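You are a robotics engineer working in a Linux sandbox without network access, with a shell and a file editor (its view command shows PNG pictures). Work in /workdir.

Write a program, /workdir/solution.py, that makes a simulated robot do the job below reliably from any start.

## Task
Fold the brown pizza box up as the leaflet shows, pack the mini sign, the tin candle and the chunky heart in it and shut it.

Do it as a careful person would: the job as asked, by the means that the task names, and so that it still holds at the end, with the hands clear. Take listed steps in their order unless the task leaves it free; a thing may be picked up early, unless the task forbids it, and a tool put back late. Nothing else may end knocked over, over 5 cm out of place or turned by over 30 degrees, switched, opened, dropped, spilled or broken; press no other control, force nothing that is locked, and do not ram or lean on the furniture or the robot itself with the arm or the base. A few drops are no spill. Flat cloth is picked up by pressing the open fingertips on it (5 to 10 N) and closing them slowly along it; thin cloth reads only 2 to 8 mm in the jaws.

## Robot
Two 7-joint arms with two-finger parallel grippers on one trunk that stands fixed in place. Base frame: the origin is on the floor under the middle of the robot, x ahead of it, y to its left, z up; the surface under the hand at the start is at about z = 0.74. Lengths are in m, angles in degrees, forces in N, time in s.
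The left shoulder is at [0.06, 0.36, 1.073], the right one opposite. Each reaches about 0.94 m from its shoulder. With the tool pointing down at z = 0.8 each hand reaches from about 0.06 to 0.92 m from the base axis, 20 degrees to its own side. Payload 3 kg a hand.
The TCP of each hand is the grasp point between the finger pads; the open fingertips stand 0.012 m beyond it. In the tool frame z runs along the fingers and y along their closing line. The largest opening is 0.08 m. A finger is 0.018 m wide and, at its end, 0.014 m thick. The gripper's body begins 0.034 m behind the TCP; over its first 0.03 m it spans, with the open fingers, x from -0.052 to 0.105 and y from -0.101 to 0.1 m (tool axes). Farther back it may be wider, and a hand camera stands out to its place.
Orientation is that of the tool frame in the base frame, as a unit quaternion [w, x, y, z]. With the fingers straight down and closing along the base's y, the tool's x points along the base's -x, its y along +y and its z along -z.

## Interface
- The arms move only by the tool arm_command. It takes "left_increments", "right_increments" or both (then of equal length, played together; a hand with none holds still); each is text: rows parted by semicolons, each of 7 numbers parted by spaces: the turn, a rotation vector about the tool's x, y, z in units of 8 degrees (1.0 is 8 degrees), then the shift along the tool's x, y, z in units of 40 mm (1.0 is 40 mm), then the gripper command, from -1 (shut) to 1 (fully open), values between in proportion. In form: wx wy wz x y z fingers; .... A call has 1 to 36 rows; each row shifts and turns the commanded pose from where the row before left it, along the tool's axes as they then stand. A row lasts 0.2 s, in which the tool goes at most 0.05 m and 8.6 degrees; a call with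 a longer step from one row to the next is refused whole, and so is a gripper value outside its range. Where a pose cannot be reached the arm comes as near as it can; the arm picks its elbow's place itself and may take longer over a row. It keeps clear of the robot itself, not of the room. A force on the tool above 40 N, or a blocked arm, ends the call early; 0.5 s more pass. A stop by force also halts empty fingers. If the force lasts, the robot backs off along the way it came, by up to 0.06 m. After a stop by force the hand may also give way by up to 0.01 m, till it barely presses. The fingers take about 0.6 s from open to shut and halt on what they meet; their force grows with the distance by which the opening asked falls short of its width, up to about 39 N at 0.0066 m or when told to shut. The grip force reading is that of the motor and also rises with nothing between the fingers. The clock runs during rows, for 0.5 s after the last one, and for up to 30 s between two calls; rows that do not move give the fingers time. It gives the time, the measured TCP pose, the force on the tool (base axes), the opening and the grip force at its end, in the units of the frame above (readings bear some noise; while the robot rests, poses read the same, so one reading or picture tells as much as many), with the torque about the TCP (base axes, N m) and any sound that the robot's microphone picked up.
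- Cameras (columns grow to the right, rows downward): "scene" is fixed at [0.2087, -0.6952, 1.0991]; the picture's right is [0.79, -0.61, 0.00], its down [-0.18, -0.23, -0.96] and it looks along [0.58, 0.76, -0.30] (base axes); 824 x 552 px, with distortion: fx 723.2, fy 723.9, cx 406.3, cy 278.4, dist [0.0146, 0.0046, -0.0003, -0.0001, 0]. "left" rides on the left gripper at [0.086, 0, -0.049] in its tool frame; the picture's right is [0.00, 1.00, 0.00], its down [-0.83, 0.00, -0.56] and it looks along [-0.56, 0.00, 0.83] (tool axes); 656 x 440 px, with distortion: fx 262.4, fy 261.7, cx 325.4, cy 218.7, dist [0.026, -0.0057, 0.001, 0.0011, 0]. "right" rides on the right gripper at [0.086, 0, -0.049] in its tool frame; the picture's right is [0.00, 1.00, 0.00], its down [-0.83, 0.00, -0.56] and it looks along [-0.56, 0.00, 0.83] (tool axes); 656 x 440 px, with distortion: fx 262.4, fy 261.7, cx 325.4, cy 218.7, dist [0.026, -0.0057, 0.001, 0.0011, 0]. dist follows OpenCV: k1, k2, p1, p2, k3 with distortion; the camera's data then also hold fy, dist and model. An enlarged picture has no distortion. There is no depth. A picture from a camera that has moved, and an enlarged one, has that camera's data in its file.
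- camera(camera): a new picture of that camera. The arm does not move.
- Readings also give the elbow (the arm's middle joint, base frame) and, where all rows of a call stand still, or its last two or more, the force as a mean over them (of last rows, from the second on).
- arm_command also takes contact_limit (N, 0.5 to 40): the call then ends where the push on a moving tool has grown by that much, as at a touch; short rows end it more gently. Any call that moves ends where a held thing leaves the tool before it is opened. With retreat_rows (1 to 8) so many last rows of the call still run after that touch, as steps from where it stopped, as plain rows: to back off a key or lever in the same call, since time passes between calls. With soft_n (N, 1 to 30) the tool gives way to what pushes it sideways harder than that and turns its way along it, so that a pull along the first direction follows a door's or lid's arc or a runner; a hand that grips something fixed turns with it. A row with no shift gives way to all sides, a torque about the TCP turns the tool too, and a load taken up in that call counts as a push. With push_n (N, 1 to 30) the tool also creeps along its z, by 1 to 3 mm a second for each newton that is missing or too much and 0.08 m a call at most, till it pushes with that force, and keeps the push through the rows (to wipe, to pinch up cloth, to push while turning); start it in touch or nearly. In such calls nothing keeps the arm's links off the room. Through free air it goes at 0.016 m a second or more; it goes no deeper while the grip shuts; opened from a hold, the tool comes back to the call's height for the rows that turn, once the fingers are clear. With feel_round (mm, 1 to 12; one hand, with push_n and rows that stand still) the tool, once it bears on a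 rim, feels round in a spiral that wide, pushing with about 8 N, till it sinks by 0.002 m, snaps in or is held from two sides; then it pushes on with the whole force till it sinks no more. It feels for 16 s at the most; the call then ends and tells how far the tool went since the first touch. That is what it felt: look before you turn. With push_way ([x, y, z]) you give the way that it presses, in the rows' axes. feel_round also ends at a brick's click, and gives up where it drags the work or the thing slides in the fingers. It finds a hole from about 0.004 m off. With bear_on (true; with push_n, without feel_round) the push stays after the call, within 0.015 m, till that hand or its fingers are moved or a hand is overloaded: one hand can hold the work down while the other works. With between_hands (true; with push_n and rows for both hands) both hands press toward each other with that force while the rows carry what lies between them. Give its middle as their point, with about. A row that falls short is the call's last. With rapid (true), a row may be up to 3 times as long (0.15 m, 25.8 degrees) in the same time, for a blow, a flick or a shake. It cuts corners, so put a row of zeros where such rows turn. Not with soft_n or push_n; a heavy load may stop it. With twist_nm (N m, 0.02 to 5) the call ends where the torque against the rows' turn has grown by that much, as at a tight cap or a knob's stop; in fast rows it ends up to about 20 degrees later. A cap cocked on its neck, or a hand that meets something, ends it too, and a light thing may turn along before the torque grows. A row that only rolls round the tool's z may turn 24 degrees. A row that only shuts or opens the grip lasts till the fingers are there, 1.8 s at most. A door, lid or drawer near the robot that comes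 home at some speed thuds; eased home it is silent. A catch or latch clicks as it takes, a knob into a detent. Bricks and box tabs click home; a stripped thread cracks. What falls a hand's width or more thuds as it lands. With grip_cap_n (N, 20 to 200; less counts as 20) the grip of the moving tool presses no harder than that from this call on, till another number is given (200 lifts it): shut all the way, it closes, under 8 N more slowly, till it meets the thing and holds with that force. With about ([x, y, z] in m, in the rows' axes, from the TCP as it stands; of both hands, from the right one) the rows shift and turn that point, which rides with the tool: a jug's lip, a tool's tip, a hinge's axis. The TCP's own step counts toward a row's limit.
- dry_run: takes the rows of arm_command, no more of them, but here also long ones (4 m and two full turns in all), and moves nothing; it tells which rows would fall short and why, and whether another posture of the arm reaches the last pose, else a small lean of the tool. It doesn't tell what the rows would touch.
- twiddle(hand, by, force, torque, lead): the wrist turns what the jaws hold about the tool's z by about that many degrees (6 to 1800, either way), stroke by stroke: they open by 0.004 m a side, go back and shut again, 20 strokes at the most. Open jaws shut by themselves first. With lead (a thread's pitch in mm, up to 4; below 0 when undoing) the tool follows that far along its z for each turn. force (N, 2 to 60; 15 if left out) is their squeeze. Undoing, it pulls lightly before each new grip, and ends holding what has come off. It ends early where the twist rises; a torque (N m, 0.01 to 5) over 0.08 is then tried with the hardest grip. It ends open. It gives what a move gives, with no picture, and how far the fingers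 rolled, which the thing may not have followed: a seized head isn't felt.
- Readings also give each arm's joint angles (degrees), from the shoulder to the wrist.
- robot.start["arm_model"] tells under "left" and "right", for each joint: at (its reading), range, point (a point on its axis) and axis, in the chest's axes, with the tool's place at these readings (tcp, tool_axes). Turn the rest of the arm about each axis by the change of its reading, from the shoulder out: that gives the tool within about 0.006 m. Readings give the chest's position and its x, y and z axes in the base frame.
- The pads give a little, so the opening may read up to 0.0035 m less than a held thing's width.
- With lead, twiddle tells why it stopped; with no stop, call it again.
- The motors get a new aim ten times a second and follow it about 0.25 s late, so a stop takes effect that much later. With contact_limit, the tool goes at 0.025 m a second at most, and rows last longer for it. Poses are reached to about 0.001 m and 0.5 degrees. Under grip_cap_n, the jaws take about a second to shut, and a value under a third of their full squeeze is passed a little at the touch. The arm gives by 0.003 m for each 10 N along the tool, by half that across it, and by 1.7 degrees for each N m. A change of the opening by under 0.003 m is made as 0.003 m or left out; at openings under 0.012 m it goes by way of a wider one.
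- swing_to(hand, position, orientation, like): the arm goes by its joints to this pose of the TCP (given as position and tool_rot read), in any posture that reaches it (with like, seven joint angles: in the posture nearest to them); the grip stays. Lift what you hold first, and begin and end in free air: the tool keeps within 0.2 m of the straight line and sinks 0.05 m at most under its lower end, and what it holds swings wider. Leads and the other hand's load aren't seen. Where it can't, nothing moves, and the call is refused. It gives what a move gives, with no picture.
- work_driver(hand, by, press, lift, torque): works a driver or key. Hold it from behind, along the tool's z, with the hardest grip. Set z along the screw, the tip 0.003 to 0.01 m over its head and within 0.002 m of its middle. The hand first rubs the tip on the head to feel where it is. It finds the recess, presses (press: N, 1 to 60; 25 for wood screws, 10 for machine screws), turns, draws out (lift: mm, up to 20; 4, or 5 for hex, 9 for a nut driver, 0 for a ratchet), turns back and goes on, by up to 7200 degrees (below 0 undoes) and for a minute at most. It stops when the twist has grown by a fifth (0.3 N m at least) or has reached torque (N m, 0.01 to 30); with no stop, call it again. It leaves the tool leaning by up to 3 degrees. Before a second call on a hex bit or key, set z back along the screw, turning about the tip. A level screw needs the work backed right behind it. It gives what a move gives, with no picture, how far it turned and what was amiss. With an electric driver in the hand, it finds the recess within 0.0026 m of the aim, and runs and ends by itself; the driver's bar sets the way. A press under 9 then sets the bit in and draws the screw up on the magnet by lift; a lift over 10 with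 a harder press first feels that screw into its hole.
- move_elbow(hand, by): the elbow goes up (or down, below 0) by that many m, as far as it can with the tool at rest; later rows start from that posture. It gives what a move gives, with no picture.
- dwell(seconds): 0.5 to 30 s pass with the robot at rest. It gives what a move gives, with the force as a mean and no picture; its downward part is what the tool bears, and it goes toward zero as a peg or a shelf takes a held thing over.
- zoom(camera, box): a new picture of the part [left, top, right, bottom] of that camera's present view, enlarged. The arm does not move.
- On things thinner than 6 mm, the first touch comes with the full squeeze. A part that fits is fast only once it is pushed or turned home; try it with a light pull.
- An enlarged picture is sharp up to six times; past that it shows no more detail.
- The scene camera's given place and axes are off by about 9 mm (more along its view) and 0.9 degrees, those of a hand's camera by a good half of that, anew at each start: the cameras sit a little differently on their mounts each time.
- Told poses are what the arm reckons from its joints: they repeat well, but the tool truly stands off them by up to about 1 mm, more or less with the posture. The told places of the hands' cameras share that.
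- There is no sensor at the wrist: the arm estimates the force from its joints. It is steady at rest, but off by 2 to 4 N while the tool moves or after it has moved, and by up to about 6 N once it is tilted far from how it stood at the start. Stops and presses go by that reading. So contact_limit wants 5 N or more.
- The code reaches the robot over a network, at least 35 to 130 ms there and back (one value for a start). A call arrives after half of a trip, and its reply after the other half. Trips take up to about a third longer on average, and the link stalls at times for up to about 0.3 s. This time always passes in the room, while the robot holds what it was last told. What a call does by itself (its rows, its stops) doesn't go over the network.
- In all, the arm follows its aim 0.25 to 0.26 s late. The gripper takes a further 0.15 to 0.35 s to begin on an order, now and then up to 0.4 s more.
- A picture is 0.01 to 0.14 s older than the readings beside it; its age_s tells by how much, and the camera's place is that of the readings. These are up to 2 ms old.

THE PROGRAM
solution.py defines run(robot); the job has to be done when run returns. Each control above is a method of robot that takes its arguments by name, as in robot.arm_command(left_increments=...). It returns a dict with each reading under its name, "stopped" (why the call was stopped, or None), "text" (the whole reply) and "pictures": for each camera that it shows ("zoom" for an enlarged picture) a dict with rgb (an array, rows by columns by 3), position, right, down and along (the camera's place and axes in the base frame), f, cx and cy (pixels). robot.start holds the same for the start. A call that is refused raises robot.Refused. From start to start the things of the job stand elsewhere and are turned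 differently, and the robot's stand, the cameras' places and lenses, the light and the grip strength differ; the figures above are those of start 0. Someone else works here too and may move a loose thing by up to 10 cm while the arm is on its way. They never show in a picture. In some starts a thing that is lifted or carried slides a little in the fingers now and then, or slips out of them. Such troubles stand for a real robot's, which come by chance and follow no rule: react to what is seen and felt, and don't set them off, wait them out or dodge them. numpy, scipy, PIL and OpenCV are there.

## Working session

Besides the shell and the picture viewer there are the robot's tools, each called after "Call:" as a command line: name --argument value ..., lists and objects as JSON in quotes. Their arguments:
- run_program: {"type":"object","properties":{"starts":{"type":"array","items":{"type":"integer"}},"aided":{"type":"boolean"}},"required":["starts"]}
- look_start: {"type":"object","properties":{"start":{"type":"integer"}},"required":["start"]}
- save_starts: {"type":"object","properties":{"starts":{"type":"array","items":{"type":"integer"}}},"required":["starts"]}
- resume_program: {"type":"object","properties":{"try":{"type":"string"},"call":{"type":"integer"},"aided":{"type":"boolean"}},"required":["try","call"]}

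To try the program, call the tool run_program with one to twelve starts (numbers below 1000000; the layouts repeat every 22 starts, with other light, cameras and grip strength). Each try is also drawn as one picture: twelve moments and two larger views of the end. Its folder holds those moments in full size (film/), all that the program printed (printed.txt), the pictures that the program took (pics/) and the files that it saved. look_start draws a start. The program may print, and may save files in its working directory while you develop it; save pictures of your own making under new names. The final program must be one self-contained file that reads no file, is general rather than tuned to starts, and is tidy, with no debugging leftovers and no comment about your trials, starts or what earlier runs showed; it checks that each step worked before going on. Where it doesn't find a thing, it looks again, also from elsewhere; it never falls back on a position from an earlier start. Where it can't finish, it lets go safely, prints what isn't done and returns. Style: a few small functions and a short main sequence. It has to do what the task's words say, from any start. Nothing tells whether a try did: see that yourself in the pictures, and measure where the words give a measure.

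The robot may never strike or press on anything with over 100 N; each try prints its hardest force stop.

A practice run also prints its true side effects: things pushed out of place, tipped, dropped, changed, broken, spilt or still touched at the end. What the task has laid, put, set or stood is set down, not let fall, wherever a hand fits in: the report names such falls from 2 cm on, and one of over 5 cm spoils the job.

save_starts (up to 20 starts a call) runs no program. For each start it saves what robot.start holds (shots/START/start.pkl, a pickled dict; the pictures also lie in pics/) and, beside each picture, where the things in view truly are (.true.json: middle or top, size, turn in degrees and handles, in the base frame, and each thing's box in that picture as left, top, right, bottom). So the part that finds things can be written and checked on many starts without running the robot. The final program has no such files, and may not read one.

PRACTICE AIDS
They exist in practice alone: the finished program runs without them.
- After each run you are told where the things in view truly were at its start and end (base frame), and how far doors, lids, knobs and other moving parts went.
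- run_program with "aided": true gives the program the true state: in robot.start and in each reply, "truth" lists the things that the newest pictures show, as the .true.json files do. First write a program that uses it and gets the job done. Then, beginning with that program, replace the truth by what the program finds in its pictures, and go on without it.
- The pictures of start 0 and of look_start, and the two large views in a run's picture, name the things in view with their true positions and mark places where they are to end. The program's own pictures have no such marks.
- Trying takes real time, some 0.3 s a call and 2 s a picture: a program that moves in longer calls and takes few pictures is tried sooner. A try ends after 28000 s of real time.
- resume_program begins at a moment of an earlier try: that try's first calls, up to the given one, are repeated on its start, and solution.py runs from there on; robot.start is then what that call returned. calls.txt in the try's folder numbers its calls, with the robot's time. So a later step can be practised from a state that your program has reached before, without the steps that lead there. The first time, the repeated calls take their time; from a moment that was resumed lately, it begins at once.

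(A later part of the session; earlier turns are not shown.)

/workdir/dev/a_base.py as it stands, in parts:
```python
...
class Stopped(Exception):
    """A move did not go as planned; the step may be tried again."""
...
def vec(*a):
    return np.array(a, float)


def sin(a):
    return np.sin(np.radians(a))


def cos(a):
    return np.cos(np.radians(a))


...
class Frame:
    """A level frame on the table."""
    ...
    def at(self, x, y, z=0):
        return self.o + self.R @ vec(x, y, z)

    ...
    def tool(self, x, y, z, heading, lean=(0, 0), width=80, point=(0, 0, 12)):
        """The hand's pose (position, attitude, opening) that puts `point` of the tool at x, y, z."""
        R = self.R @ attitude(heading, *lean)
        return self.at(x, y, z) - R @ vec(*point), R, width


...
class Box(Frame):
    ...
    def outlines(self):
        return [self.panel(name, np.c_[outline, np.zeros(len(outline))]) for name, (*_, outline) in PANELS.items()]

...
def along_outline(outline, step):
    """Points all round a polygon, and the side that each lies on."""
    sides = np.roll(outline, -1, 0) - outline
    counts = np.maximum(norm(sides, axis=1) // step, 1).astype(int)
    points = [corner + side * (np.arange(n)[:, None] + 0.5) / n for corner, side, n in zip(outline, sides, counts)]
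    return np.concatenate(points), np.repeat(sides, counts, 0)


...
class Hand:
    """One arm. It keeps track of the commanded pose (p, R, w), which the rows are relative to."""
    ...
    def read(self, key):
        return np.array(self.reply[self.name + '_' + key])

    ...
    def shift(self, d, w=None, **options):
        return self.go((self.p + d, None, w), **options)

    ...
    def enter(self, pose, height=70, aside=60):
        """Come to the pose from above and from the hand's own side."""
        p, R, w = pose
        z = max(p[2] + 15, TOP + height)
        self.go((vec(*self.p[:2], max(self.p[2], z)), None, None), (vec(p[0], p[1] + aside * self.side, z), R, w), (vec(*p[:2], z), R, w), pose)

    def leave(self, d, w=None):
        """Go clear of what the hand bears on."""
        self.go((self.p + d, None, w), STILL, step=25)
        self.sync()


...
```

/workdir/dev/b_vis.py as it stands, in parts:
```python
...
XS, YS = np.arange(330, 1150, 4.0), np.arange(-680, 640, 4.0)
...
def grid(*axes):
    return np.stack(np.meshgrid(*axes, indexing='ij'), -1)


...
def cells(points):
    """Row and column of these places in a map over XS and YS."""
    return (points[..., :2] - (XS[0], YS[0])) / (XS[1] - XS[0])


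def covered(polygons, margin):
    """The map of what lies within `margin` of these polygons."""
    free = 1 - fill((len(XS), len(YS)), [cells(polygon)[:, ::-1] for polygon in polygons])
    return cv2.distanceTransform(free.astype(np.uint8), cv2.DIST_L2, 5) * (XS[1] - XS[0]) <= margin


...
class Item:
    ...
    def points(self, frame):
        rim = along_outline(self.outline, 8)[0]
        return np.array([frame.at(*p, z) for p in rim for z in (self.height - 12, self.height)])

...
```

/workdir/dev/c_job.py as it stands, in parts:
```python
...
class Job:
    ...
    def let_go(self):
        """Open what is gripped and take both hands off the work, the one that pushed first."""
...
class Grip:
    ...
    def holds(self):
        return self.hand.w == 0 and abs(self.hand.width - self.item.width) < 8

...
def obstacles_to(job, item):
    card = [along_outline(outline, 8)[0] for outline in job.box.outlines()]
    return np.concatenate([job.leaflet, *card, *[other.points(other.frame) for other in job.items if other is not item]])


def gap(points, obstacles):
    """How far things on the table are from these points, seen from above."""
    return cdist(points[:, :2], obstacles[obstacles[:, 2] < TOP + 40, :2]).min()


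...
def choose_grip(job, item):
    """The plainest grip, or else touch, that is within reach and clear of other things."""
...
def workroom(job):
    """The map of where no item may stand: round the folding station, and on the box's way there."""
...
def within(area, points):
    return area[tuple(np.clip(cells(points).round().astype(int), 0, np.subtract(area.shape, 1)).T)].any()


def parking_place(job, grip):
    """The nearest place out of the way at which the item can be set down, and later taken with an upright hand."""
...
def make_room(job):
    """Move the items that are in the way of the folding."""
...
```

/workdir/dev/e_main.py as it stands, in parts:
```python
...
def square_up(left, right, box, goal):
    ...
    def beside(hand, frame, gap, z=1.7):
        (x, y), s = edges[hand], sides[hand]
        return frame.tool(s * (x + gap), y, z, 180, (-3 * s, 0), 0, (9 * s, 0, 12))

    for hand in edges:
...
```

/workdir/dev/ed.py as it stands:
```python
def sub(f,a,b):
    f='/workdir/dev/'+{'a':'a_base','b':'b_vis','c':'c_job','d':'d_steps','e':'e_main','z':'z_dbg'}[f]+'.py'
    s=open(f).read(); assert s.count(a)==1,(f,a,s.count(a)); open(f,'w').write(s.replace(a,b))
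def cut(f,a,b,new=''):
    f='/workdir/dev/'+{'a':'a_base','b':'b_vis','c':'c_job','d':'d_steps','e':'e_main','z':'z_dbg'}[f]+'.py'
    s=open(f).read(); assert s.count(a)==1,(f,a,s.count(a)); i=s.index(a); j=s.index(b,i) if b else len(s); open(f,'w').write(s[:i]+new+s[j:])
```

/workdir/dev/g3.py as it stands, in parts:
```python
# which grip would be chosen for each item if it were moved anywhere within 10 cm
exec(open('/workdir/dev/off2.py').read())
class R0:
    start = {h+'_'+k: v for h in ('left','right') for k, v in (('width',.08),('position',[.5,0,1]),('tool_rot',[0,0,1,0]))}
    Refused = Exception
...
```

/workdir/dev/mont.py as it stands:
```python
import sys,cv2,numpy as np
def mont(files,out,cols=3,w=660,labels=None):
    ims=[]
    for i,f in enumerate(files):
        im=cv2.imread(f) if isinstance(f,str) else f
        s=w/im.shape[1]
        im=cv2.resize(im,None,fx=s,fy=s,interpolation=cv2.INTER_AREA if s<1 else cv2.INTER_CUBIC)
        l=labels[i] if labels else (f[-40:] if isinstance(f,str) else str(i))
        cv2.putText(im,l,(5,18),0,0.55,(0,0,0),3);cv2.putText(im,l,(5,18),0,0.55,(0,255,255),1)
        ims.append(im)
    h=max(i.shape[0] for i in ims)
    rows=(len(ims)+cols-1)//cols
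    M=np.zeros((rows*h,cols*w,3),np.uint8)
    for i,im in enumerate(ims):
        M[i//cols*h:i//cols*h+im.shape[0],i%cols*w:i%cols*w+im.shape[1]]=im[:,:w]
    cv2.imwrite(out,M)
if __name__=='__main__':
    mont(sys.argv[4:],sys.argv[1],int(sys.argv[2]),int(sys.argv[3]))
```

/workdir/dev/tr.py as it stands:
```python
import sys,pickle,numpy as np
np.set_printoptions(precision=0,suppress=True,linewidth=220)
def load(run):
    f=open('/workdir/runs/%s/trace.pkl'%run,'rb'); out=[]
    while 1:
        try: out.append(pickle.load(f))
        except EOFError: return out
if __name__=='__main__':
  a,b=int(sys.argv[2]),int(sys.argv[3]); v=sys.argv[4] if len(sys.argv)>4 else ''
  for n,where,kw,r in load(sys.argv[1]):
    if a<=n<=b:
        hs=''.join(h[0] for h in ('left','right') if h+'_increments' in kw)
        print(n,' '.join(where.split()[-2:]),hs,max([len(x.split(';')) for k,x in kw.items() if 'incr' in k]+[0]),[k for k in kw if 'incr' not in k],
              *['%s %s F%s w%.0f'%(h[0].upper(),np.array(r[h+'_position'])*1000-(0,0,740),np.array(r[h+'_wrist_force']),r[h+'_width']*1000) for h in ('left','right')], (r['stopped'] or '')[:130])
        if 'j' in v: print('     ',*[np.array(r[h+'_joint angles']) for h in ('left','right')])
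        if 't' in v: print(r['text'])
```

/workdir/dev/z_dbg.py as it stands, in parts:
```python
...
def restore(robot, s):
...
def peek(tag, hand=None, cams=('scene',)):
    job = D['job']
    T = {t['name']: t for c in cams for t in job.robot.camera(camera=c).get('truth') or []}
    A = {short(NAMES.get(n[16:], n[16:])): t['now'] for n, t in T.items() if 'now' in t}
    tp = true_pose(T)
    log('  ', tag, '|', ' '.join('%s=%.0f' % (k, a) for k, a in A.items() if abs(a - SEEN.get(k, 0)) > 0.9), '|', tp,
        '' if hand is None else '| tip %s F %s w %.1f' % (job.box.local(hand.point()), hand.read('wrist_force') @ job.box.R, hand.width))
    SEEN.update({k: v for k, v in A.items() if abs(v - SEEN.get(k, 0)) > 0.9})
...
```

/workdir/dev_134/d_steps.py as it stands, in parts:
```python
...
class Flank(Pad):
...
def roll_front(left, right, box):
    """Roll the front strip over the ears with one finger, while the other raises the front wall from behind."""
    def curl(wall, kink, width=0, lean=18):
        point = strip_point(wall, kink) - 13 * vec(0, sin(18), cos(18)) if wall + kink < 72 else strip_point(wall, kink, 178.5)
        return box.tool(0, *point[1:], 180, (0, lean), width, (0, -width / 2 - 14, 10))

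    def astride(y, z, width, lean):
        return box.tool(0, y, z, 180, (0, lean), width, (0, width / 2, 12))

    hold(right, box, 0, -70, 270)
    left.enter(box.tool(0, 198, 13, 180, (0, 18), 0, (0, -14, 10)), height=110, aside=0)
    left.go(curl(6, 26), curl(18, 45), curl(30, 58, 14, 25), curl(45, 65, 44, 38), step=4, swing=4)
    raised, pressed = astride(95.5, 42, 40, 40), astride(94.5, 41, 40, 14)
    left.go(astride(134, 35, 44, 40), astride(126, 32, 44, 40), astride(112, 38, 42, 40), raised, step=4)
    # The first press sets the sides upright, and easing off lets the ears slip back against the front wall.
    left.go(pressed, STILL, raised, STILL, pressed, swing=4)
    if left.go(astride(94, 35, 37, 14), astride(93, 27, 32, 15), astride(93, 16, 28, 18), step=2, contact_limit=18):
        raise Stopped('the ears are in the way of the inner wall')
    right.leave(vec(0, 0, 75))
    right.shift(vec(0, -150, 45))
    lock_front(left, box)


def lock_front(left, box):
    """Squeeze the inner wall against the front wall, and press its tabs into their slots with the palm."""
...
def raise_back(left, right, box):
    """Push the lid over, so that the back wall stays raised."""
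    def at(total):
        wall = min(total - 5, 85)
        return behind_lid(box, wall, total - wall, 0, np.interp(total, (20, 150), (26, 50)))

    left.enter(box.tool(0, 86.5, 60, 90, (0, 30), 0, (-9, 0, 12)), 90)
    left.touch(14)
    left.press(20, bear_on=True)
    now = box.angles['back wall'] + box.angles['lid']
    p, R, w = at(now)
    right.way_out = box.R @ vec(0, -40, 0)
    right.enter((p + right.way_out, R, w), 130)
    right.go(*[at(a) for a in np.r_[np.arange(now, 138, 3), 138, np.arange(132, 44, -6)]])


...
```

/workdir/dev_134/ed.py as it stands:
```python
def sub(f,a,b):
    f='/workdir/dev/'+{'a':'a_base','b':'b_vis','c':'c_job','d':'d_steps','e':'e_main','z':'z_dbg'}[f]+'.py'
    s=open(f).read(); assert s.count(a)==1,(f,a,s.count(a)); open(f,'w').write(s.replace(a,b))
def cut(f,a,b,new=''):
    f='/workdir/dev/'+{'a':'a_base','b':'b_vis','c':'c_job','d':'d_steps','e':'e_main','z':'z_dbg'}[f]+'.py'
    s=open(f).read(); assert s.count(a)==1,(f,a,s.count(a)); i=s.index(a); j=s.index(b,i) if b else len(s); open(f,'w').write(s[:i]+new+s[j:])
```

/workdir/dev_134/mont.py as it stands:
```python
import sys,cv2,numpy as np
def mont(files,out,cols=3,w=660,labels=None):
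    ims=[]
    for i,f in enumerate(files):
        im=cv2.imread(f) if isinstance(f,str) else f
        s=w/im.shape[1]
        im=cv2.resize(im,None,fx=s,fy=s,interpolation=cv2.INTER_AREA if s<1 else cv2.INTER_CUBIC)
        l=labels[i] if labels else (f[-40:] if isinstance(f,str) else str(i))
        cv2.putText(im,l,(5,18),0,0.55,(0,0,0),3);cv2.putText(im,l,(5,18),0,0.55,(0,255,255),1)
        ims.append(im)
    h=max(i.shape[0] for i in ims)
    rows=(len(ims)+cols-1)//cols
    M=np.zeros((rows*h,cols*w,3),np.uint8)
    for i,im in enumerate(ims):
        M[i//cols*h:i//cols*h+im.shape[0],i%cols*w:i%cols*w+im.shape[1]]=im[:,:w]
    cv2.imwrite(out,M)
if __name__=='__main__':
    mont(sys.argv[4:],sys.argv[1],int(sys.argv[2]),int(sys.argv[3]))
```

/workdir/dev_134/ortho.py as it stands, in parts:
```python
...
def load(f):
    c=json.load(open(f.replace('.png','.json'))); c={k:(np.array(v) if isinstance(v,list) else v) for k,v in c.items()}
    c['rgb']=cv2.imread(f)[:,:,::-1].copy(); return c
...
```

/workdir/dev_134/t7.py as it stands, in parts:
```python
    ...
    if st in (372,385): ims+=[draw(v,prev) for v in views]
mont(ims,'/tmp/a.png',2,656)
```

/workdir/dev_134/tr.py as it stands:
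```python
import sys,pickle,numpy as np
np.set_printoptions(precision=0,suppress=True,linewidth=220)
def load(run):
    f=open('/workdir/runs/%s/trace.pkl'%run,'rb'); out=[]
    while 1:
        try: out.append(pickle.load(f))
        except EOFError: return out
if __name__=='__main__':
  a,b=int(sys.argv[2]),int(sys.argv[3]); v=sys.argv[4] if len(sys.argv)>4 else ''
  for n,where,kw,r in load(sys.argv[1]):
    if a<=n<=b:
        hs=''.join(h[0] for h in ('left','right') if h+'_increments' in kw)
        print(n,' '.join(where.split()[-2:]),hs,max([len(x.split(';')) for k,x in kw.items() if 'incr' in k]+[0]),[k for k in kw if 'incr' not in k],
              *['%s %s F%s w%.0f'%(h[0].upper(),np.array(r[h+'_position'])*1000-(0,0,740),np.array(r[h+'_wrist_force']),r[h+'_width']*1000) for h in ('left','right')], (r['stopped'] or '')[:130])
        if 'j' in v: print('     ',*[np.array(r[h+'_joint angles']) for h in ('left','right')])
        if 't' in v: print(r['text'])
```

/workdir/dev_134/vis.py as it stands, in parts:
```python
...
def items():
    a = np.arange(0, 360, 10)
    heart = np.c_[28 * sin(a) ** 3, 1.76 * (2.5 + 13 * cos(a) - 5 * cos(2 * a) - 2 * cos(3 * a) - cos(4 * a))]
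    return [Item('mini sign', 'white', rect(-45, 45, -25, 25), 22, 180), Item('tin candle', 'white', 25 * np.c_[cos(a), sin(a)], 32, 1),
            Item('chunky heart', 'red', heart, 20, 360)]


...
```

```bash
cd /workdir; python3 - <<'E'
exec(open('/workdir/dev/ed.py').read())
sub('d', """    if left.go(astride(94, 35, 37, 14), astride(93, 27, 32, 15), astride(93, 16, 28, 18), step=2, contact_limit=18):
        raise Stopped('the ears are in the way of the inner wall')
""", """    # The inner wall may catch on the ears; it comes free when the hand gives way and goes on.
    down = astride(94, 35, 37, 14), astride(93, 27, 32, 15), astride(93, 16, 28, 18)
    if all(left.go(*way, step=2, contact_limit=18) for way in (down, down[2:], down[2:])):
        raise Stopped('the ears are in the way of the inner wall')
""")
E
sh dev/build res 141_start37 176 <<'E'
def go(job):
    left, right, box = job.left, job.right, job.box
    C = ('scene', 'left', 'right')
    peek('stuck', left, C)
    p = box.tool(0, 93, 16, 180, (0, 18), 28, (0, 14, 12))
    for i in range(3):
        r = left.go(p, step=2, contact_limit=18)
        peek('go %s' % r, left, C)
        if not r: break
    right.leave(vec(0, 0, 75))
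    right.shift(vec(0, -150, 45))
    lock_front(left, box)
    peek('locked', left, C)
    job.let_go()
E
```

```text
(no output)
```

Call:
resume_program --try "141_start37" --call 185 --aided true

```text
start 37: the program ran to its end; ended at 489 s after 16 calls; force stops 0; side effects: shipper front is still touched; shipper inner is still touched; picture: runs/145_start37/film.png
truly, at the start (base frame, m): brown pizza box middle [0.679, 0.094, 0.741], turned 175.0 degrees; mini sign middle [0.866, -0.297, 0.751], turned 38.0 degrees; brown pizza box inside top [0.679, 0.093, 0.743], turned 175.0 degrees; tin candle middle [0.505, -0.264, 0.756], turned 85.0 degrees; chunky heart middle [0.629, 0.358, 0.75], turned 23.0 degrees; brown pizza box right lid wing middle [0.557, -0.125, 0.741], turned to 0.0 degrees (shut 90.0, open 0.0); brown pizza box right front ear middle [0.58, 0.221, 0.741], turned to -0.0 degrees (shut 90.0, open 0.0); brown pizza box right side middle [0.569, 0.105, 0.741], turned to 0.0 degrees (shut 90.0, open 0.0); brown pizza box lid flap middle [0.648, -0.237, 0.741], turned to 0.0 degrees (shut 90.0, open 0.0); brown pizza box lid middle [0.658, -0.131, 0.741], turned to 0.0 degrees (shut 90.0, open 0.0); brown pizza box right back ear middle [0.558, -0.01, 0.741], turned to 0.0 degrees (shut 90.0, open 0.0); brown pizza box front wall middle [0.69, 0.21, 0.741], turned to -0.0 degrees (shut 90.0, open 0.0); brown pizza box wall top middle [0.693, 0.237, 0.741], turned to -0.0 degrees (shut 90.0, open 0.0); brown pizza box inner wall middle [0.695, 0.264, 0.741], turned to 0.0 degrees (shut 90.0, open 0.0); brown pizza box back wall middle [0.668, -0.021, 0.741], turned to -0.0 degrees (shut 90.0, open 0.0); brown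 pizza box left lid wing middle [0.758, -0.144, 0.741], turned to 0.0 degrees (shut 90.0, open 0.0)
truly, at the end (base frame, m): brown pizza box middle [0.545, 0.104, 0.741], turned -179.0 degrees; brown pizza box inside top [0.546, 0.102, 0.743], turned -179.0 degrees; tin candle middle [0.51, -0.357, 0.756], turned 85.0 degrees; chunky heart middle [0.629, 0.358, 0.75], turned 23.0 degrees; brown pizza box wall top middle [0.543, 0.195, 0.792], turned to 43.7 degrees (shut 90.0, open 0.0); brown pizza box inner wall middle [0.544, 0.174, 0.78], turned to 87.9 degrees (shut 90.0, open 0.0); brown pizza box front wall middle [0.543, 0.196, 0.766], turned to 87.6 degrees (shut 90.0, open 0.0); brown pizza box left front ear middle [0.603, 0.194, 0.768], turned to 89.2 degrees (shut 90.0, open 0.0); brown pizza box right front ear middle [0.484, 0.191, 0.768], turned to 89.2 degrees (shut 90.0, open 0.0); brown pizza box back wall middle [0.548, -0.012, 0.741], turned to -0.0 degrees (shut 90.0, open 0.0); brown pizza box right back ear middle [0.443, -0.008, 0.764], turned to -37.4 degrees (shut 90.0, open 0.0); brown pizza box right side middle [0.457, 0.102, 0.766], turned to 84.5 degrees (shut 90.0, open 0.0); brown pizza box left side middle [0.634, 0.106, 0.766], turned to 84.5 degrees (shut 90.0, open 0.0); brown pizza box left back ear middle [0.653, -0.003, 0.764], turned to -37.8 degrees (shut 90.0, open 0.0); brown pizza box lid middle [0.551, -0.122, 0.741], turned to -0.0 degrees (shut 90.0, open 0.0); brown pizza box right lid wing middle [0.45, -0.128, 0.742], turned to 0.3 degrees (shut 90.0, open 0.0)
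truly, parts that move: brown pizza box right lid wing turns from 90 (shut) to 0 (open) degrees: 0 at the start, 0 to 0.3 on the way, 0.3 at the end; brown pizza box right front ear turns from 90 (shut) to 0 (open) degrees: -0 at the start, -0 to 94.4 on the way, 89.2 at the end; brown pizza box right side turns from 90 (shut) to 0 (open) degrees: 0 at the start, 0 to 85.7 on the way, 84.5 at the end; brown pizza box lid flap turns from 90 (shut) to 0 (open) degrees: 0 at the start, 0 to 0.1 on the way, 0.1 at the end; brown pizza box lid turns from 90 (shut) to 0 (open) degrees: 0 at the start, -0.6 to 0 on the way, -0 at the end; brown pizza box right back ear turns from 90 (shut) to 0 (open) degrees: 0 at the start, -37.5 to 0 on the way, -37.4 at the end; brown pizza box front wall turns from 90 (shut) to 0 (open) degrees: -0 at the start, -0 to 90.9 on the way, 87.6 at the end; brown pizza box wall top turns from 90 (shut) to 0 (open) degrees: -0 at the start, -0 to 51.5 on the way, 43.7 at the end
179/0s    stuck | wt=32 iw=88 FW=91 nfe=93 fbe=-38 nbe=-37 fs=83 ns=83 | [545.4 107.    1.4] | tip [ 0.6 80.7 38.8] F [ 0.3  6.6 -1.7] w 31.0
183/482s    go True | wt=35 nfe=92 | [545.4 106.8   1.5] | tip [ 1.1 82.  37.8] F [ 1.9  3.3 -1.1] w 30.1
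187/484s    go True | wt=38 iw=89 fs=84 ns=84 | [545.4 106.8   1.5] | tip [ 1.4 81.7 34.9] F [ 1.4  2.4 -2.2] w 29.8
191/486s    go True | wt=40 iw=88 nfe=93 | [545.4 106.8   1.5] | tip [ 1.3 81.7 34.2] F [-1.8  4.8  0.1] w 29.4
192/488s   STOP the right hand fell short [array([0., 0., 0.]), array([0., 0., 0.])]
Not done the right hand fell short
```

```bash
cd /workdir; sh dev/build res 141_start37 176 <<'E'
def go(job):
    left, right, box = job.left, job.right, job.box
    right.crept = True
    C = ('left', 'right')
    peek('stuck', left, C)
    p = box.tool(0, 93, 16, 180, (0, 18), 28, (0, 14, 12))
    for i in range(10):
        r = left.go(p, step=1, contact_limit=26)
        peek('go %s' % r, left, C)
        if not r: break
    right.leave(vec(0, 0, 75))
    right.shift(vec(0, -150, 45))
    lock_front(left, box)
    peek('locked', left, C)
    job.let_go()
E
```

```text
(no output)
```

Call:
resume_program --try "141_start37" --call 185 --aided true

```text
start 37: the program ran to its end; ended at 513 s after 23 calls; force stops 0; side effects: none; picture: runs/146_start37/film.png
truly, at the start (base frame, m): brown pizza box middle [0.679, 0.094, 0.741], turned 175.0 degrees; mini sign middle [0.866, -0.297, 0.751], turned 38.0 degrees; brown pizza box inside top [0.679, 0.093, 0.743], turned 175.0 degrees; tin candle middle [0.505, -0.264, 0.756], turned 85.0 degrees; chunky heart middle [0.629, 0.358, 0.75], turned 23.0 degrees; brown pizza box right lid wing middle [0.557, -0.125, 0.741], turned to 0.0 degrees (shut 90.0, open 0.0); brown pizza box right front ear middle [0.58, 0.221, 0.741], turned to -0.0 degrees (shut 90.0, open 0.0); brown pizza box right side middle [0.569, 0.105, 0.741], turned to 0.0 degrees (shut 90.0, open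 0.0); brown pizza box lid flap middle [0.648, -0.237, 0.741], turned to 0.0 degrees (shut 90.0, open 0.0); brown pizza box lid middle [0.658, -0.131, 0.741], turned to 0.0 degrees (shut 90.0, open 0.0); brown pizza box right back ear middle [0.558, -0.01, 0.741], turned to 0.0 degrees (shut 90.0, open 0.0); brown pizza box front wall middle [0.69, 0.21, 0.741], turned to -0.0 degrees (shut 90.0, open 0.0); brown pizza box wall top middle [0.693, 0.237, 0.741], turned to -0.0 degrees (shut 90.0, open 0.0); brown pizza box inner wall middle [0.695, 0.264, 0.741], turned to 0.0 degrees (shut 90.0, open 0.0); brown pizza box back wall middle [0.668, -0.021, 0.741], turned to -0.0 degrees (shut 90.0, open 0.0); brown pizza box left lid wing middle [0.758, -0.144, 0.741], turned to 0.0 degrees (shut 90.0, open 0.0)
truly, at the end (base frame, m): brown pizza box middle [0.544, 0.095, 0.741], turned -179.0 degrees; brown pizza box inside top [0.544, 0.093, 0.743], turned -179.0 degrees; tin candle middle [0.51, -0.357, 0.756], turned 85.0 degrees; chunky heart middle [0.629, 0.358, 0.75], turned 23.0 degrees; brown pizza box wall top middle [0.542, 0.183, 0.79], turned to 87.0 degrees (shut 90.0, open 0.0); brown pizza box inner wall middle [0.542, 0.179, 0.766], turned to 92.1 degrees (shut 90.0, open 0.0); brown pizza box front wall middle [0.542, 0.187, 0.766], turned to 89.4 degrees (shut 90.0, open 0.0); brown pizza box right front ear middle [0.485, 0.182, 0.766], turned to 89.6 degrees (shut 90.0, open 0.0); brown pizza box left front ear middle [0.6, 0.184, 0.766], turned to 89.6 degrees (shut 90.0, open 0.0); brown pizza box lid middle [0.549, -0.132, 0.741], turned to -0.0 degrees (shut 90.0, open 0.0); brown pizza box right side middle [0.457, 0.093, 0.766], turned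 to 89.2 degrees (shut 90.0, open 0.0); brown pizza box left side middle [0.631, 0.097, 0.766], turned to 89.2 degrees (shut 90.0, open 0.0); brown pizza box back wall middle [0.547, -0.021, 0.741], turned to 0.0 degrees (shut 90.0, open 0.0); brown pizza box right lid wing middle [0.449, -0.137, 0.742], turned to 0.3 degrees (shut 90.0, open 0.0); brown pizza box left lid wing middle [0.65, -0.132, 0.742], turned to 0.3 degrees (shut 90.0, open 0.0); brown pizza box lid flap middle [0.552, -0.237, 0.742], turned to 0.0 degrees (shut 90.0, open 0.0)
truly, parts that move: brown pizza box right lid wing turns from 90 (shut) to 0 (open) degrees: 0 at the start, 0 to 0.3 on the way, 0.3 at the end; brown pizza box right front ear turns from 90 (shut) to 0 (open) degrees: -0 at the start, -0 to 92.9 on the way, 89.6 at the end; brown pizza box right side turns from 90 (shut) to 0 (open) degrees: 0 at the start, 0 to 89.2 on the way, 89.2 at the end; brown pizza box lid flap turns from 90 (shut) to 0 (open) degrees: 0 at the start, 0 to 0.1 on the way, 0 at the end; brown pizza box lid turns from 90 (shut) to 0 (open) degrees: 0 at the start, -0.4 to 0.4 on the way, -0 at the end; brown pizza box right back ear turns from 90 (shut) to 0 (open) degrees: 0 at the start, -37.4 to 0 on the way, -37.4 at the end; brown pizza box front wall turns from 90 (shut) to 0 (open) degrees: -0 at the start, -0 to 90.8 on the way, 89.4 at the end; brown pizza box wall top turns from 90 (shut) to 0 (open) degrees: -0 at the start, -0 to 88.3 on the way, 87 at the end
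178/0s    stuck | wt=32 iw=88 FW=91 nfe=93 fbe=-38 nbe=-37 fs=83 ns=83 | [545.4 107.    1.4] | tip [ 0.6 80.7 38.8] F [ 0.3  6.6 -1.7] w 31.0
181/483s    go True | wt=38 iw=90 FW=89 nfe=91 fs=84 ns=84 | [545.4 106.8   1.5] | tip [ 1.7 82.1 34.8] F [-0.6  4.   1. ] w 29.8
184/487s    go False | iw=96 FW=91 wt=44 nfe=92 fs=85 ns=85 | [545.4 106.8   1.5] | tip [ 2.2 81.6 26. ] F [ 1.6 11.1 15.3] w 29.4
185/490s    stopped in row 4 (left hand): the held thing left the tool; 
193/505s    heard: click, click
196/506s    locked | iw=92 wt=88 nfe=90 fs=89 ns=89 ffe=90 | [544.2  95.8   1.3] | tip [ 1.  78.8  4.8] F [-6.9  1.9 28.3] w 12.2
```

```bash
cd /workdir; python3 - <<'E'
exec(open('/workdir/dev/ed.py').read())
sub('d', """    # The inner wall may catch on the ears; it comes free when the hand gives way and goes on.
    down = astride(94, 35, 37, 14), astride(93, 27, 32, 15), astride(93, 16, 28, 18)
    if all(left.go(*way, step=2, contact_limit=18) for way in (down, down[2:], down[2:])):
""", """    # The inner wall may jam on the ears; each new push then works it further down.
    down = [astride(94, 35, 37, 14), astride(93, 27, 32, 15), astride(93, 16, 28, 18)]
    if left.go(*down, step=2, contact_limit=20) and all(left.go(down[-1], step=1, contact_limit=26) for _ in range(4)):
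""")
E
python3 dev/tr.py 141_start40 267 271 | cut -c1-200; python3 dev/tr.py 141_start40 279 282 | cut -c1-200;  python3 dev/tr.py 141_start43 288 292 | cut -c1-200; python3 dev/tr.py 141_start43 300 303| cut -c1-200; python3 dev/tr.py 141_start25 272 275| cut -c1-200; python3 dev/tr.py 141_start26 259 262| cut -c1-200
```

```text
267 shift:237 _g:1467 l 28 ['contact_limit'] L [549. 200.  60.] F[-1. -1. -1.] w0 R [ 661. -371.  271.] F[-0. -1. -1.] w80 stopped in row 20 (left hand): the force on the tool changed by as much as wa
268 press:243 _g:1467 l 4 ['bear_on', 'push_n', 'push_way'] L [549. 200.  60.] F[-3. -0. 20.] w0 R [ 660. -371.  271.] F[-0. -1. -1.] w80 
269 enter:259 _g:1467 r 11 [] L [549. 200.  60.] F[-3. -0. 20.] w0 R [ 557. -251.   33.] F[-3. -1.  0.] w0 
270 raise_back:1206 _g:1467 r 36 [] L [549. 199.  60.] F[ 0. -0. -1.] w0 R [ 556. -214.   34.] F[-2. -0.  1.] w0 stopped in row 3 (left hand): the force on the tool passed its limit at 40 N (the readi
271 leave:263 _g:1467 r 3 [] L [549. 200.  60.] F[-0. -1. -2.] w0 R [ 557. -253.   33.] F[-1. -1.  2.] w0 
279 enter:259 _g:1467 l 11 [] L [546. 197.  66.] F[-1. -2. -1.] w0 R [ 660. -370.  273.] F[-1. -0.  1.] w80 
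280 shift:237 _g:1467 l 28 ['contact_limit'] L [546. 197.  60.] F[-1. -0.  0.] w0 R [ 660. -370.  272.] F[-2. -1.  1.] w80 stopped in row 18 (left hand): the force on the tool changed by as much as wa
281 press:243 _g:1467 l 4 ['bear_on', 'push_n', 'push_way'] L [546. 197.  60.] F[-5.  1. 20.] w0 R [ 660. -370.  273.] F[-2. -1.  1.] w80 
282 enter:259 _g:1467 r 11 [] L [546. 196.  60.] F[-5.  1. 21.] w0 R [ 559. -257.   26.] F[-2. -1.  1.] w0 
288 shift:237 _g:1467 l 28 ['contact_limit'] L [651. 194.  60.] F[ 1. -0. -0.] w0 R [ 660. -370.  272.] F[-1. -2.  1.] w80 stopped in row 22 (left hand): the force on the tool changed by as much as wa
289 press:243 _g:1467 l 4 ['bear_on', 'push_n', 'push_way'] L [651. 194.  59.] F[-5.  1. 20.] w0 R [ 659. -370.  272.] F[ 0. -2.  1.] w80 
290 enter:259 _g:1467 r 10 [] L [651. 194.  59.] F[-6.  1. 22.] w0 R [ 657. -255.   40.] F[-1. -2. -0.] w0 
291 raise_back:1206 _g:1467 r 36 [] L [651. 193.  60.] F[ 0. -1.  0.] w8 R [ 658. -219.   41.] F[-0. -2.  2.] w0 stopped in row 3 (left hand): the force on the tool passed its limit at 40 N (the readi
292 leave:263 _g:1467 r 3 [] L [652. 194.  60.] F[-0.  1.  2.] w0 R [ 658. -258.   41.] F[-1. -2. -0.] w0 
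300 enter:259 _g:1467 l 11 [] L [654. 195.  67.] F[ 0. -0. -1.] w0 R [ 660. -370.  272.] F[ 1. -2.  2.] w80 
301 shift:237 _g:1467 l 28 ['contact_limit'] L [654. 196.  59.] F[ 1. -1. -0.] w0 R [ 660. -369.  272.] F[ 1. -2.  1.] w80 stopped in row 22 (left hand): the force on the tool changed by as much as wa
302 press:243 _g:1467 l 4 ['bear_on', 'push_n', 'push_way'] L [654. 195.  58.] F[-6.  1. 18.] w0 R [ 660. -369.  272.] F[ 1. -2.  1.] w80 
303 enter:259 _g:1467 r 10 [] L [654. 195.  58.] F[-6.  1. 18.] w0 R [ 659. -258.   32.] F[-1. -2.  1.] w0 
272 shift:237 _g:1467 l 28 ['contact_limit'] L [545. 197.  60.] F[-1. -0. -0.] w0 R [ 659. -370.  271.] F[-1. -0.  0.] w80 stopped in row 20 (left hand): the force on the tool changed by as much as wa
273 press:243 _g:1467 l 4 ['bear_on', 'push_n', 'push_way'] L [545. 197.  60.] F[-5.  2. 19.] w0 R [ 659. -371.  272.] F[-1. -0.  0.] w80 
274 enter:259 _g:1467 r 11 [] L [545. 197.  60.] F[-6.  1. 20.] w0 R [ 553. -255.   30.] F[-0. -1.  3.] w0 
275 raise_back:1206 _g:1467 r 36 [] L [545. 197.  59.] F[-5.  1. 19.] w0 R [548.  48. 173.] F[-0. -4.  4.] w0 
259 enter:259 _g:1467 l 11 [] L [601. 190.  66.] F[-1.  2.  2.] w0 R [ 660. -371.  272.] F[ 0. -1. -1.] w80 
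260 shift:237 _g:1467 l 28 ['contact_limit'] L [600. 190.  60.] F[-2.  1.  3.] w0 R [ 660. -370.  272.] F[ 1. -1. -0.] w80 stopped in row 18 (left hand): the force on the tool changed by as much as wa
261 press:243 _g:1467 l 4 ['bear_on', 'push_n', 'push_way'] L [600. 190.  60.] F[-6.  2. 21.] w0 R [ 660. -370.  272.] F[ 0. -1. -1.] w80 
262 enter:259 _g:1467 r 11 [] L [600. 190.  60.] F[-7.  2. 21.] w0 R [ 600. -262.   32.] F[-1. -1.  1.] w0 
```

```bash
cd /workdir; python3 - <<'E'
exec(open('/workdir/dev/ed.py').read())
sub('d', """    right.enter((p + right.way_out, R, w), 130)
""", """    right.enter((p + right.way_out, R, w), 130)
    right.go((p, R, w), step=8)
""")
sub('e', """        return frame.tool(s * (x + gap), y, z, 180, (-3 * s, 0), 0, (9 * s, 0, 12))
""", """        stretch = max(0, norm((box.at(s * x, y) - hand.shoulder)[:2]) - 765) / 3
        return frame.tool(s * (x + gap), y, z, 180, (-3 * s - stretch, 0), 0, (9 * s, 0, 12))
""")
E
cat > /tmp/p1.py <<'E'
exec(open('/workdir/dev/off2.py').read())
class R0:
    start = {h+'_'+k: v for h in ('left','right') for k, v in (('width',.08),('position',[.5,0,1]),('tool_rot',[0,0,1,0]))}
    Refused = Exception
Hand.can = lambda *a: True
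log = lambda *a: None
job = restore(R0, pickle.load(open('/workdir/runs/141_start22/state_6.pkl', 'rb')))
t = job.table
job.station = Frame(t.near + 93, np.clip(110, t.right + 385, t.left - 220), 0)
print(job.station.o, t.near, t.right, t.left)
area = workroom(job)
im = np.zeros(area.shape + (3,), np.uint8) + 255
im[~t.holds(grid(XS, YS))] = 200
im[area] = (120, 180, 220)
for it in job.items: im[tuple(cells(it.points(it.frame)).round().astype(int).T)] = (0, 0, 255)
im[tuple(np.clip(cells(job.leaflet).round().astype(int), 0, np.subtract(area.shape, 1)).T)] = (0, 160, 0)
for h in job.hands: im[abs(norm(grid(XS, YS) - h.shoulder[:2], axis=-1) - 772) < 2] = 0
cv2.imwrite('/tmp/a.png', cv2.resize(im[::-1, ::-1], None, fx=3, fy=3, interpolation=0))
E
python3 /tmp/p1.py
```

```text
[650.2 110.  740. ] 557.1512332328014 -388.0 430.0
```

View /tmp/a.png

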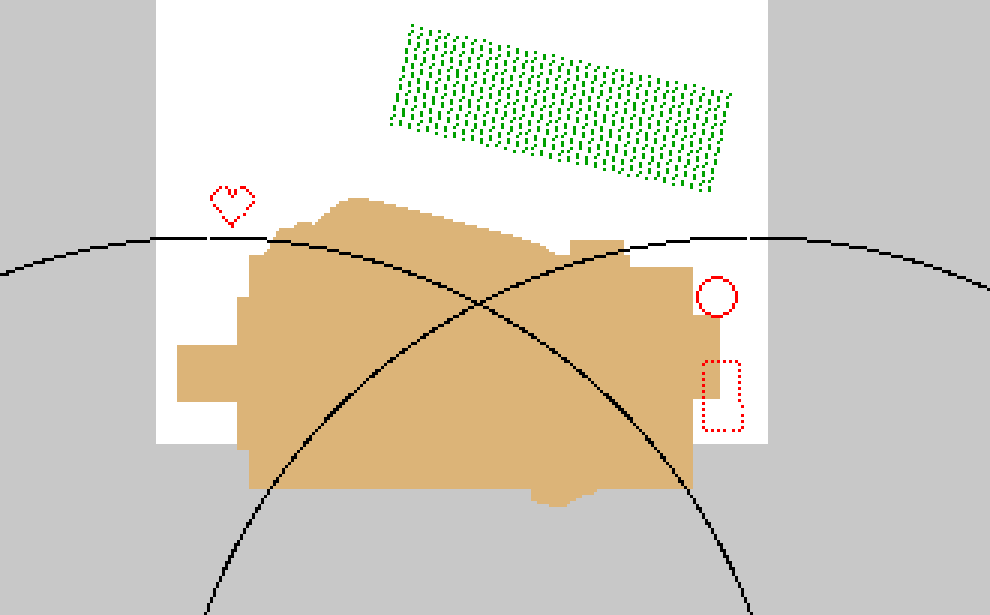

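```bash
cd /workdir; cat > dev/g4.py <<'E'
# make_room offline on all layouts, with one item moved at random
exec(open('/workdir/dev/off2.py').read())
class R0:
    start = {h+'_'+k: v for h in ('left','right') for k, v in (('width',.08),('position',[.5,0,1]),('tool_rot',[0,0,1,0]))}
    Refused = Exception
Hand.can = lambda *a: True
rng = np.random.default_rng(0)
log = lambda *a: None
N = int(sys.argv[1]); only = [int(a) for a in sys.argv[2:]]
def fake(job, item, put):
    g = choose_grip(job, item)
    if isinstance(g, Touch):
        inward = (g.hand.shoulder - item.frame.o) * (1, 1, 0)
        item.frame = Frame(*(item.frame.o + 50 * inward / norm(inward))[:2], item.frame.yaw); moves.append('T'); return
    f = parking_place(job, g)
    moves.append(item.name.split()[1][0] + ('!' if f is item.frame else '%s' % f.o[:2].round() if k == 0 else ''))
    item.frame = Frame(*f.o[:2] + rng.normal(0, 2, 2), f.yaw)
carry = fake
def states():
    seen = {}
    for f in sorted(glob.glob('/workdir/runs/1[234]*_start*/state_6.pkl'))[::-1]:
        seen.setdefault(int(f.split('start')[1].split('/')[0]) % 22, f)
    return sorted(seen.items())
def load_job(f):
    job = restore(R0, pickle.load(open(f, 'rb')))
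    if len(job.leaflet) < 1000:
        a, b = job.leaflet[0], job.leaflet[-23]; foot = Frame(*((a + b) / 2)[:2], np.degrees(np.arctan2(*(b - a)[1::-1])) - 90)
        job.leaflet = np.array([foot.at(x, y, z) for x in range(0, 136, 6) for y in range(-216, 217, 12) for z in range(2 * x * (abs(y) < 216), 2 * x + 1, 12)])
    t = job.table
    job.station = Frame(t.near + 93, np.clip(110, t.right + 385, t.left - 220), 0)
    return job
for n, f in states():
    if only and n not in only: continue
    out = []; t0 = time.time()
    for k in range(N):
        job = load_job(f); moves = []
        while k:
            item = job.items[rng.integers(3)]; f0 = item.frame
            item.frame = Frame(*f0.o[:2] + rng.uniform(30, 100) * vec(cos(a := rng.uniform(0, 360)), sin(a)), f0.yaw + rng.uniform(-20, 20))
            if job.table.holds(item.points(item.frame), 3).all() and gap(item.points(item.frame), obstacles_to(job, item)) > 10 and not within(covered(job.box.outlines(), 5), item.points(item.frame)): break
            item.frame = f0
        try: make_room(job)
        except Unfinished as e: moves.append('FAIL' if 'room' in str(e) else 'X')
        out.append(''.join(moves) or '-')
    print(n, 'yaw %.0f' % job.box.yaw, *out, '%.1fs' % ((time.time() - t0) / N), flush=True)
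E
timeout 550 python3 dev/g4.py 6
```

```text
0 yaw -15 s!s!s!s!s!s!s!s!FAIL s!s!s!s!s!s!s!s!FAIL sc sc s!s!s!s!s!s!s!s!FAIL sc 5.9s
1 yaw -29 h[822. 292.] h h h h h 0.3s
2 yaw -15 s!s!s!s!s!s!s!s!FAIL s s s!s!s!s!s!s!s!s!FAIL s!s!s!s!s!s!s!s!FAIL s!s!s!s!s!s!s!s!FAIL 7.4s
3 yaw 4 c[ 522. -356.]h[630. 388.] ch hc ch ch hc 1.3s
4 yaw 5 c[ 546. -392.] c - ch ch c 0.8s
5 yaw 9 h!h!h!h!h!h!h!h!FAIL h!h!h!h!h!h!h!h!FAIL h!h!h!h!h!h!h!h!FAIL h!h!h!h!h!h!h!h!FAIL h!h!h!h!h!h!h!h!FAIL h!h!h!h!h!h!h!h!FAIL 2.2s
6 yaw 3 s[ 666. -344.] hs s s s s 0.4s
7 yaw 5 h!h!h!h!h!h!h!h!FAIL h!h!h!h!h!h!h!h!FAIL h!h!h!h!h!h!h!h!FAIL h!h!h!h!h!h!h!h!FAIL h!h!h!h!h!h!h!h!FAIL h!h!h!h!h!h!h!h!FAIL 2.4s
8 yaw 7 h[738. 292.] sh h h h h 0.4s
9 yaw 12 s[ 786. -248.] s s s s s 0.4s
10 yaw 22 h[630. 364.]s[ 522. -356.] hs hs hs sh sh 0.7s
11 yaw 23 s[ 594. -380.]h[738. 340.] sh sh hs sh sh 0.6s
12 yaw 18 c[ 786. -404.]h[786. 328.] ch ch ch ch ch 1.7s
13 yaw -32 s[ 726. -344.]h[786. 328.] hs sh sh sh sh 0.5s
14 yaw -4 - - - - - - 0.0s
15 yaw -5 c[ 510. -356.] c c c c c 1.0s
16 yaw 3 s[ 510. -356.] s s s s sh 0.4s
17 yaw 18 s[ 570. -380.]h[798. 268.] sh h sh sh sh 0.6s
18 yaw 8 s[ 630. -356.]h[630. 364.] sh sh sh sh sh 0.7s
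19 yaw 6 s[ 498. -356.]h[738. 292.] s s sh sh sh 1.1s
20 yaw -4 s[ 618. -380.] s s sh s sh 0.4s
21 yaw 4 h[798. 340.] h h h h h 0.3s
```

```bash
cd /workdir; cat > /tmp/p1.py <<'E'
import sys
src = open('/workdir/dev/g4.py').read().split('for n, f in states():')[0]
sys.argv = ['', '1']; exec(src)
ims = []
for n, f in states():
    if n not in (0, 2, 5, 7): continue
    job = load_job(f); t = job.table
    print(n, job.station.o, t.near, t.right, t.left)
    area = workroom(job)
    im = np.zeros(area.shape + (3,), np.uint8) + 255
    im[~t.holds(grid(XS, YS))] = 200
    im[area] = (120, 180, 220)
    for o in job.box.outlines(): im[tuple(cells(along_outline(o, 3)[0]).round().astype(int).T)] = (20, 80, 120)
    for it in job.items: im[tuple(cells(it.points(it.frame)).round().astype(int).T)] = (0, 0, 255)
    im[tuple(np.clip(cells(job.leaflet).round().astype(int), 0, np.subtract(area.shape, 1)).T)] = (0, 160, 0)
    for h in job.hands: im[abs(norm(grid(XS, YS) - h.shoulder[:2], axis=-1) - 772) < 2] = 0
    ims.append(cv2.resize(im[::-1, ::-1][15:170, 30:310], None, fx=2, fy=2, interpolation=0))
cv2.imwrite('/tmp/a.png', np.vstack([np.hstack(ims[:2]), np.hstack(ims[2:])]))
E
python3 /tmp/p1.py; for s in 0 2 5 7; do grep -h lowered runs/1[23]?_start$s/log.txt | head -2; done
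```

```text
0 [650.2 110.  740. ] 557.1512332328014 -388.0 430.0
2 [598.3 110.  740. ] 505.33319658101226 -340.0 478.0
5 [650.1  60.  740. ] 557.0557433967879 -538.0 280.0
7 [648.6 110.  740. ] 555.6266393005014 -488.0 330.0
18/32s   lowered -0.1 [ 846.  -344.     1.5] w 49.3
296/716s   lowered 0.5 [666.3  27.3  30.8] w 49.3
18/36s   lowered -0.1 [ 822. -176.   96.] w 49.3
318/781s   lowered 0.2 [614.5  -8.7  30.5] w 49.3
19/32s   lowered 0.3 [834. 232. 219.] w 48.4
284/677s   lowered -0.1 [667.9  24.8  31.1] w 49.2
18/33s   lowered -0.3 [834.  268.  334.5] w 48.5
313/770s   lowered -0.7 [667.2  26.5  29.7] w 49.2
```

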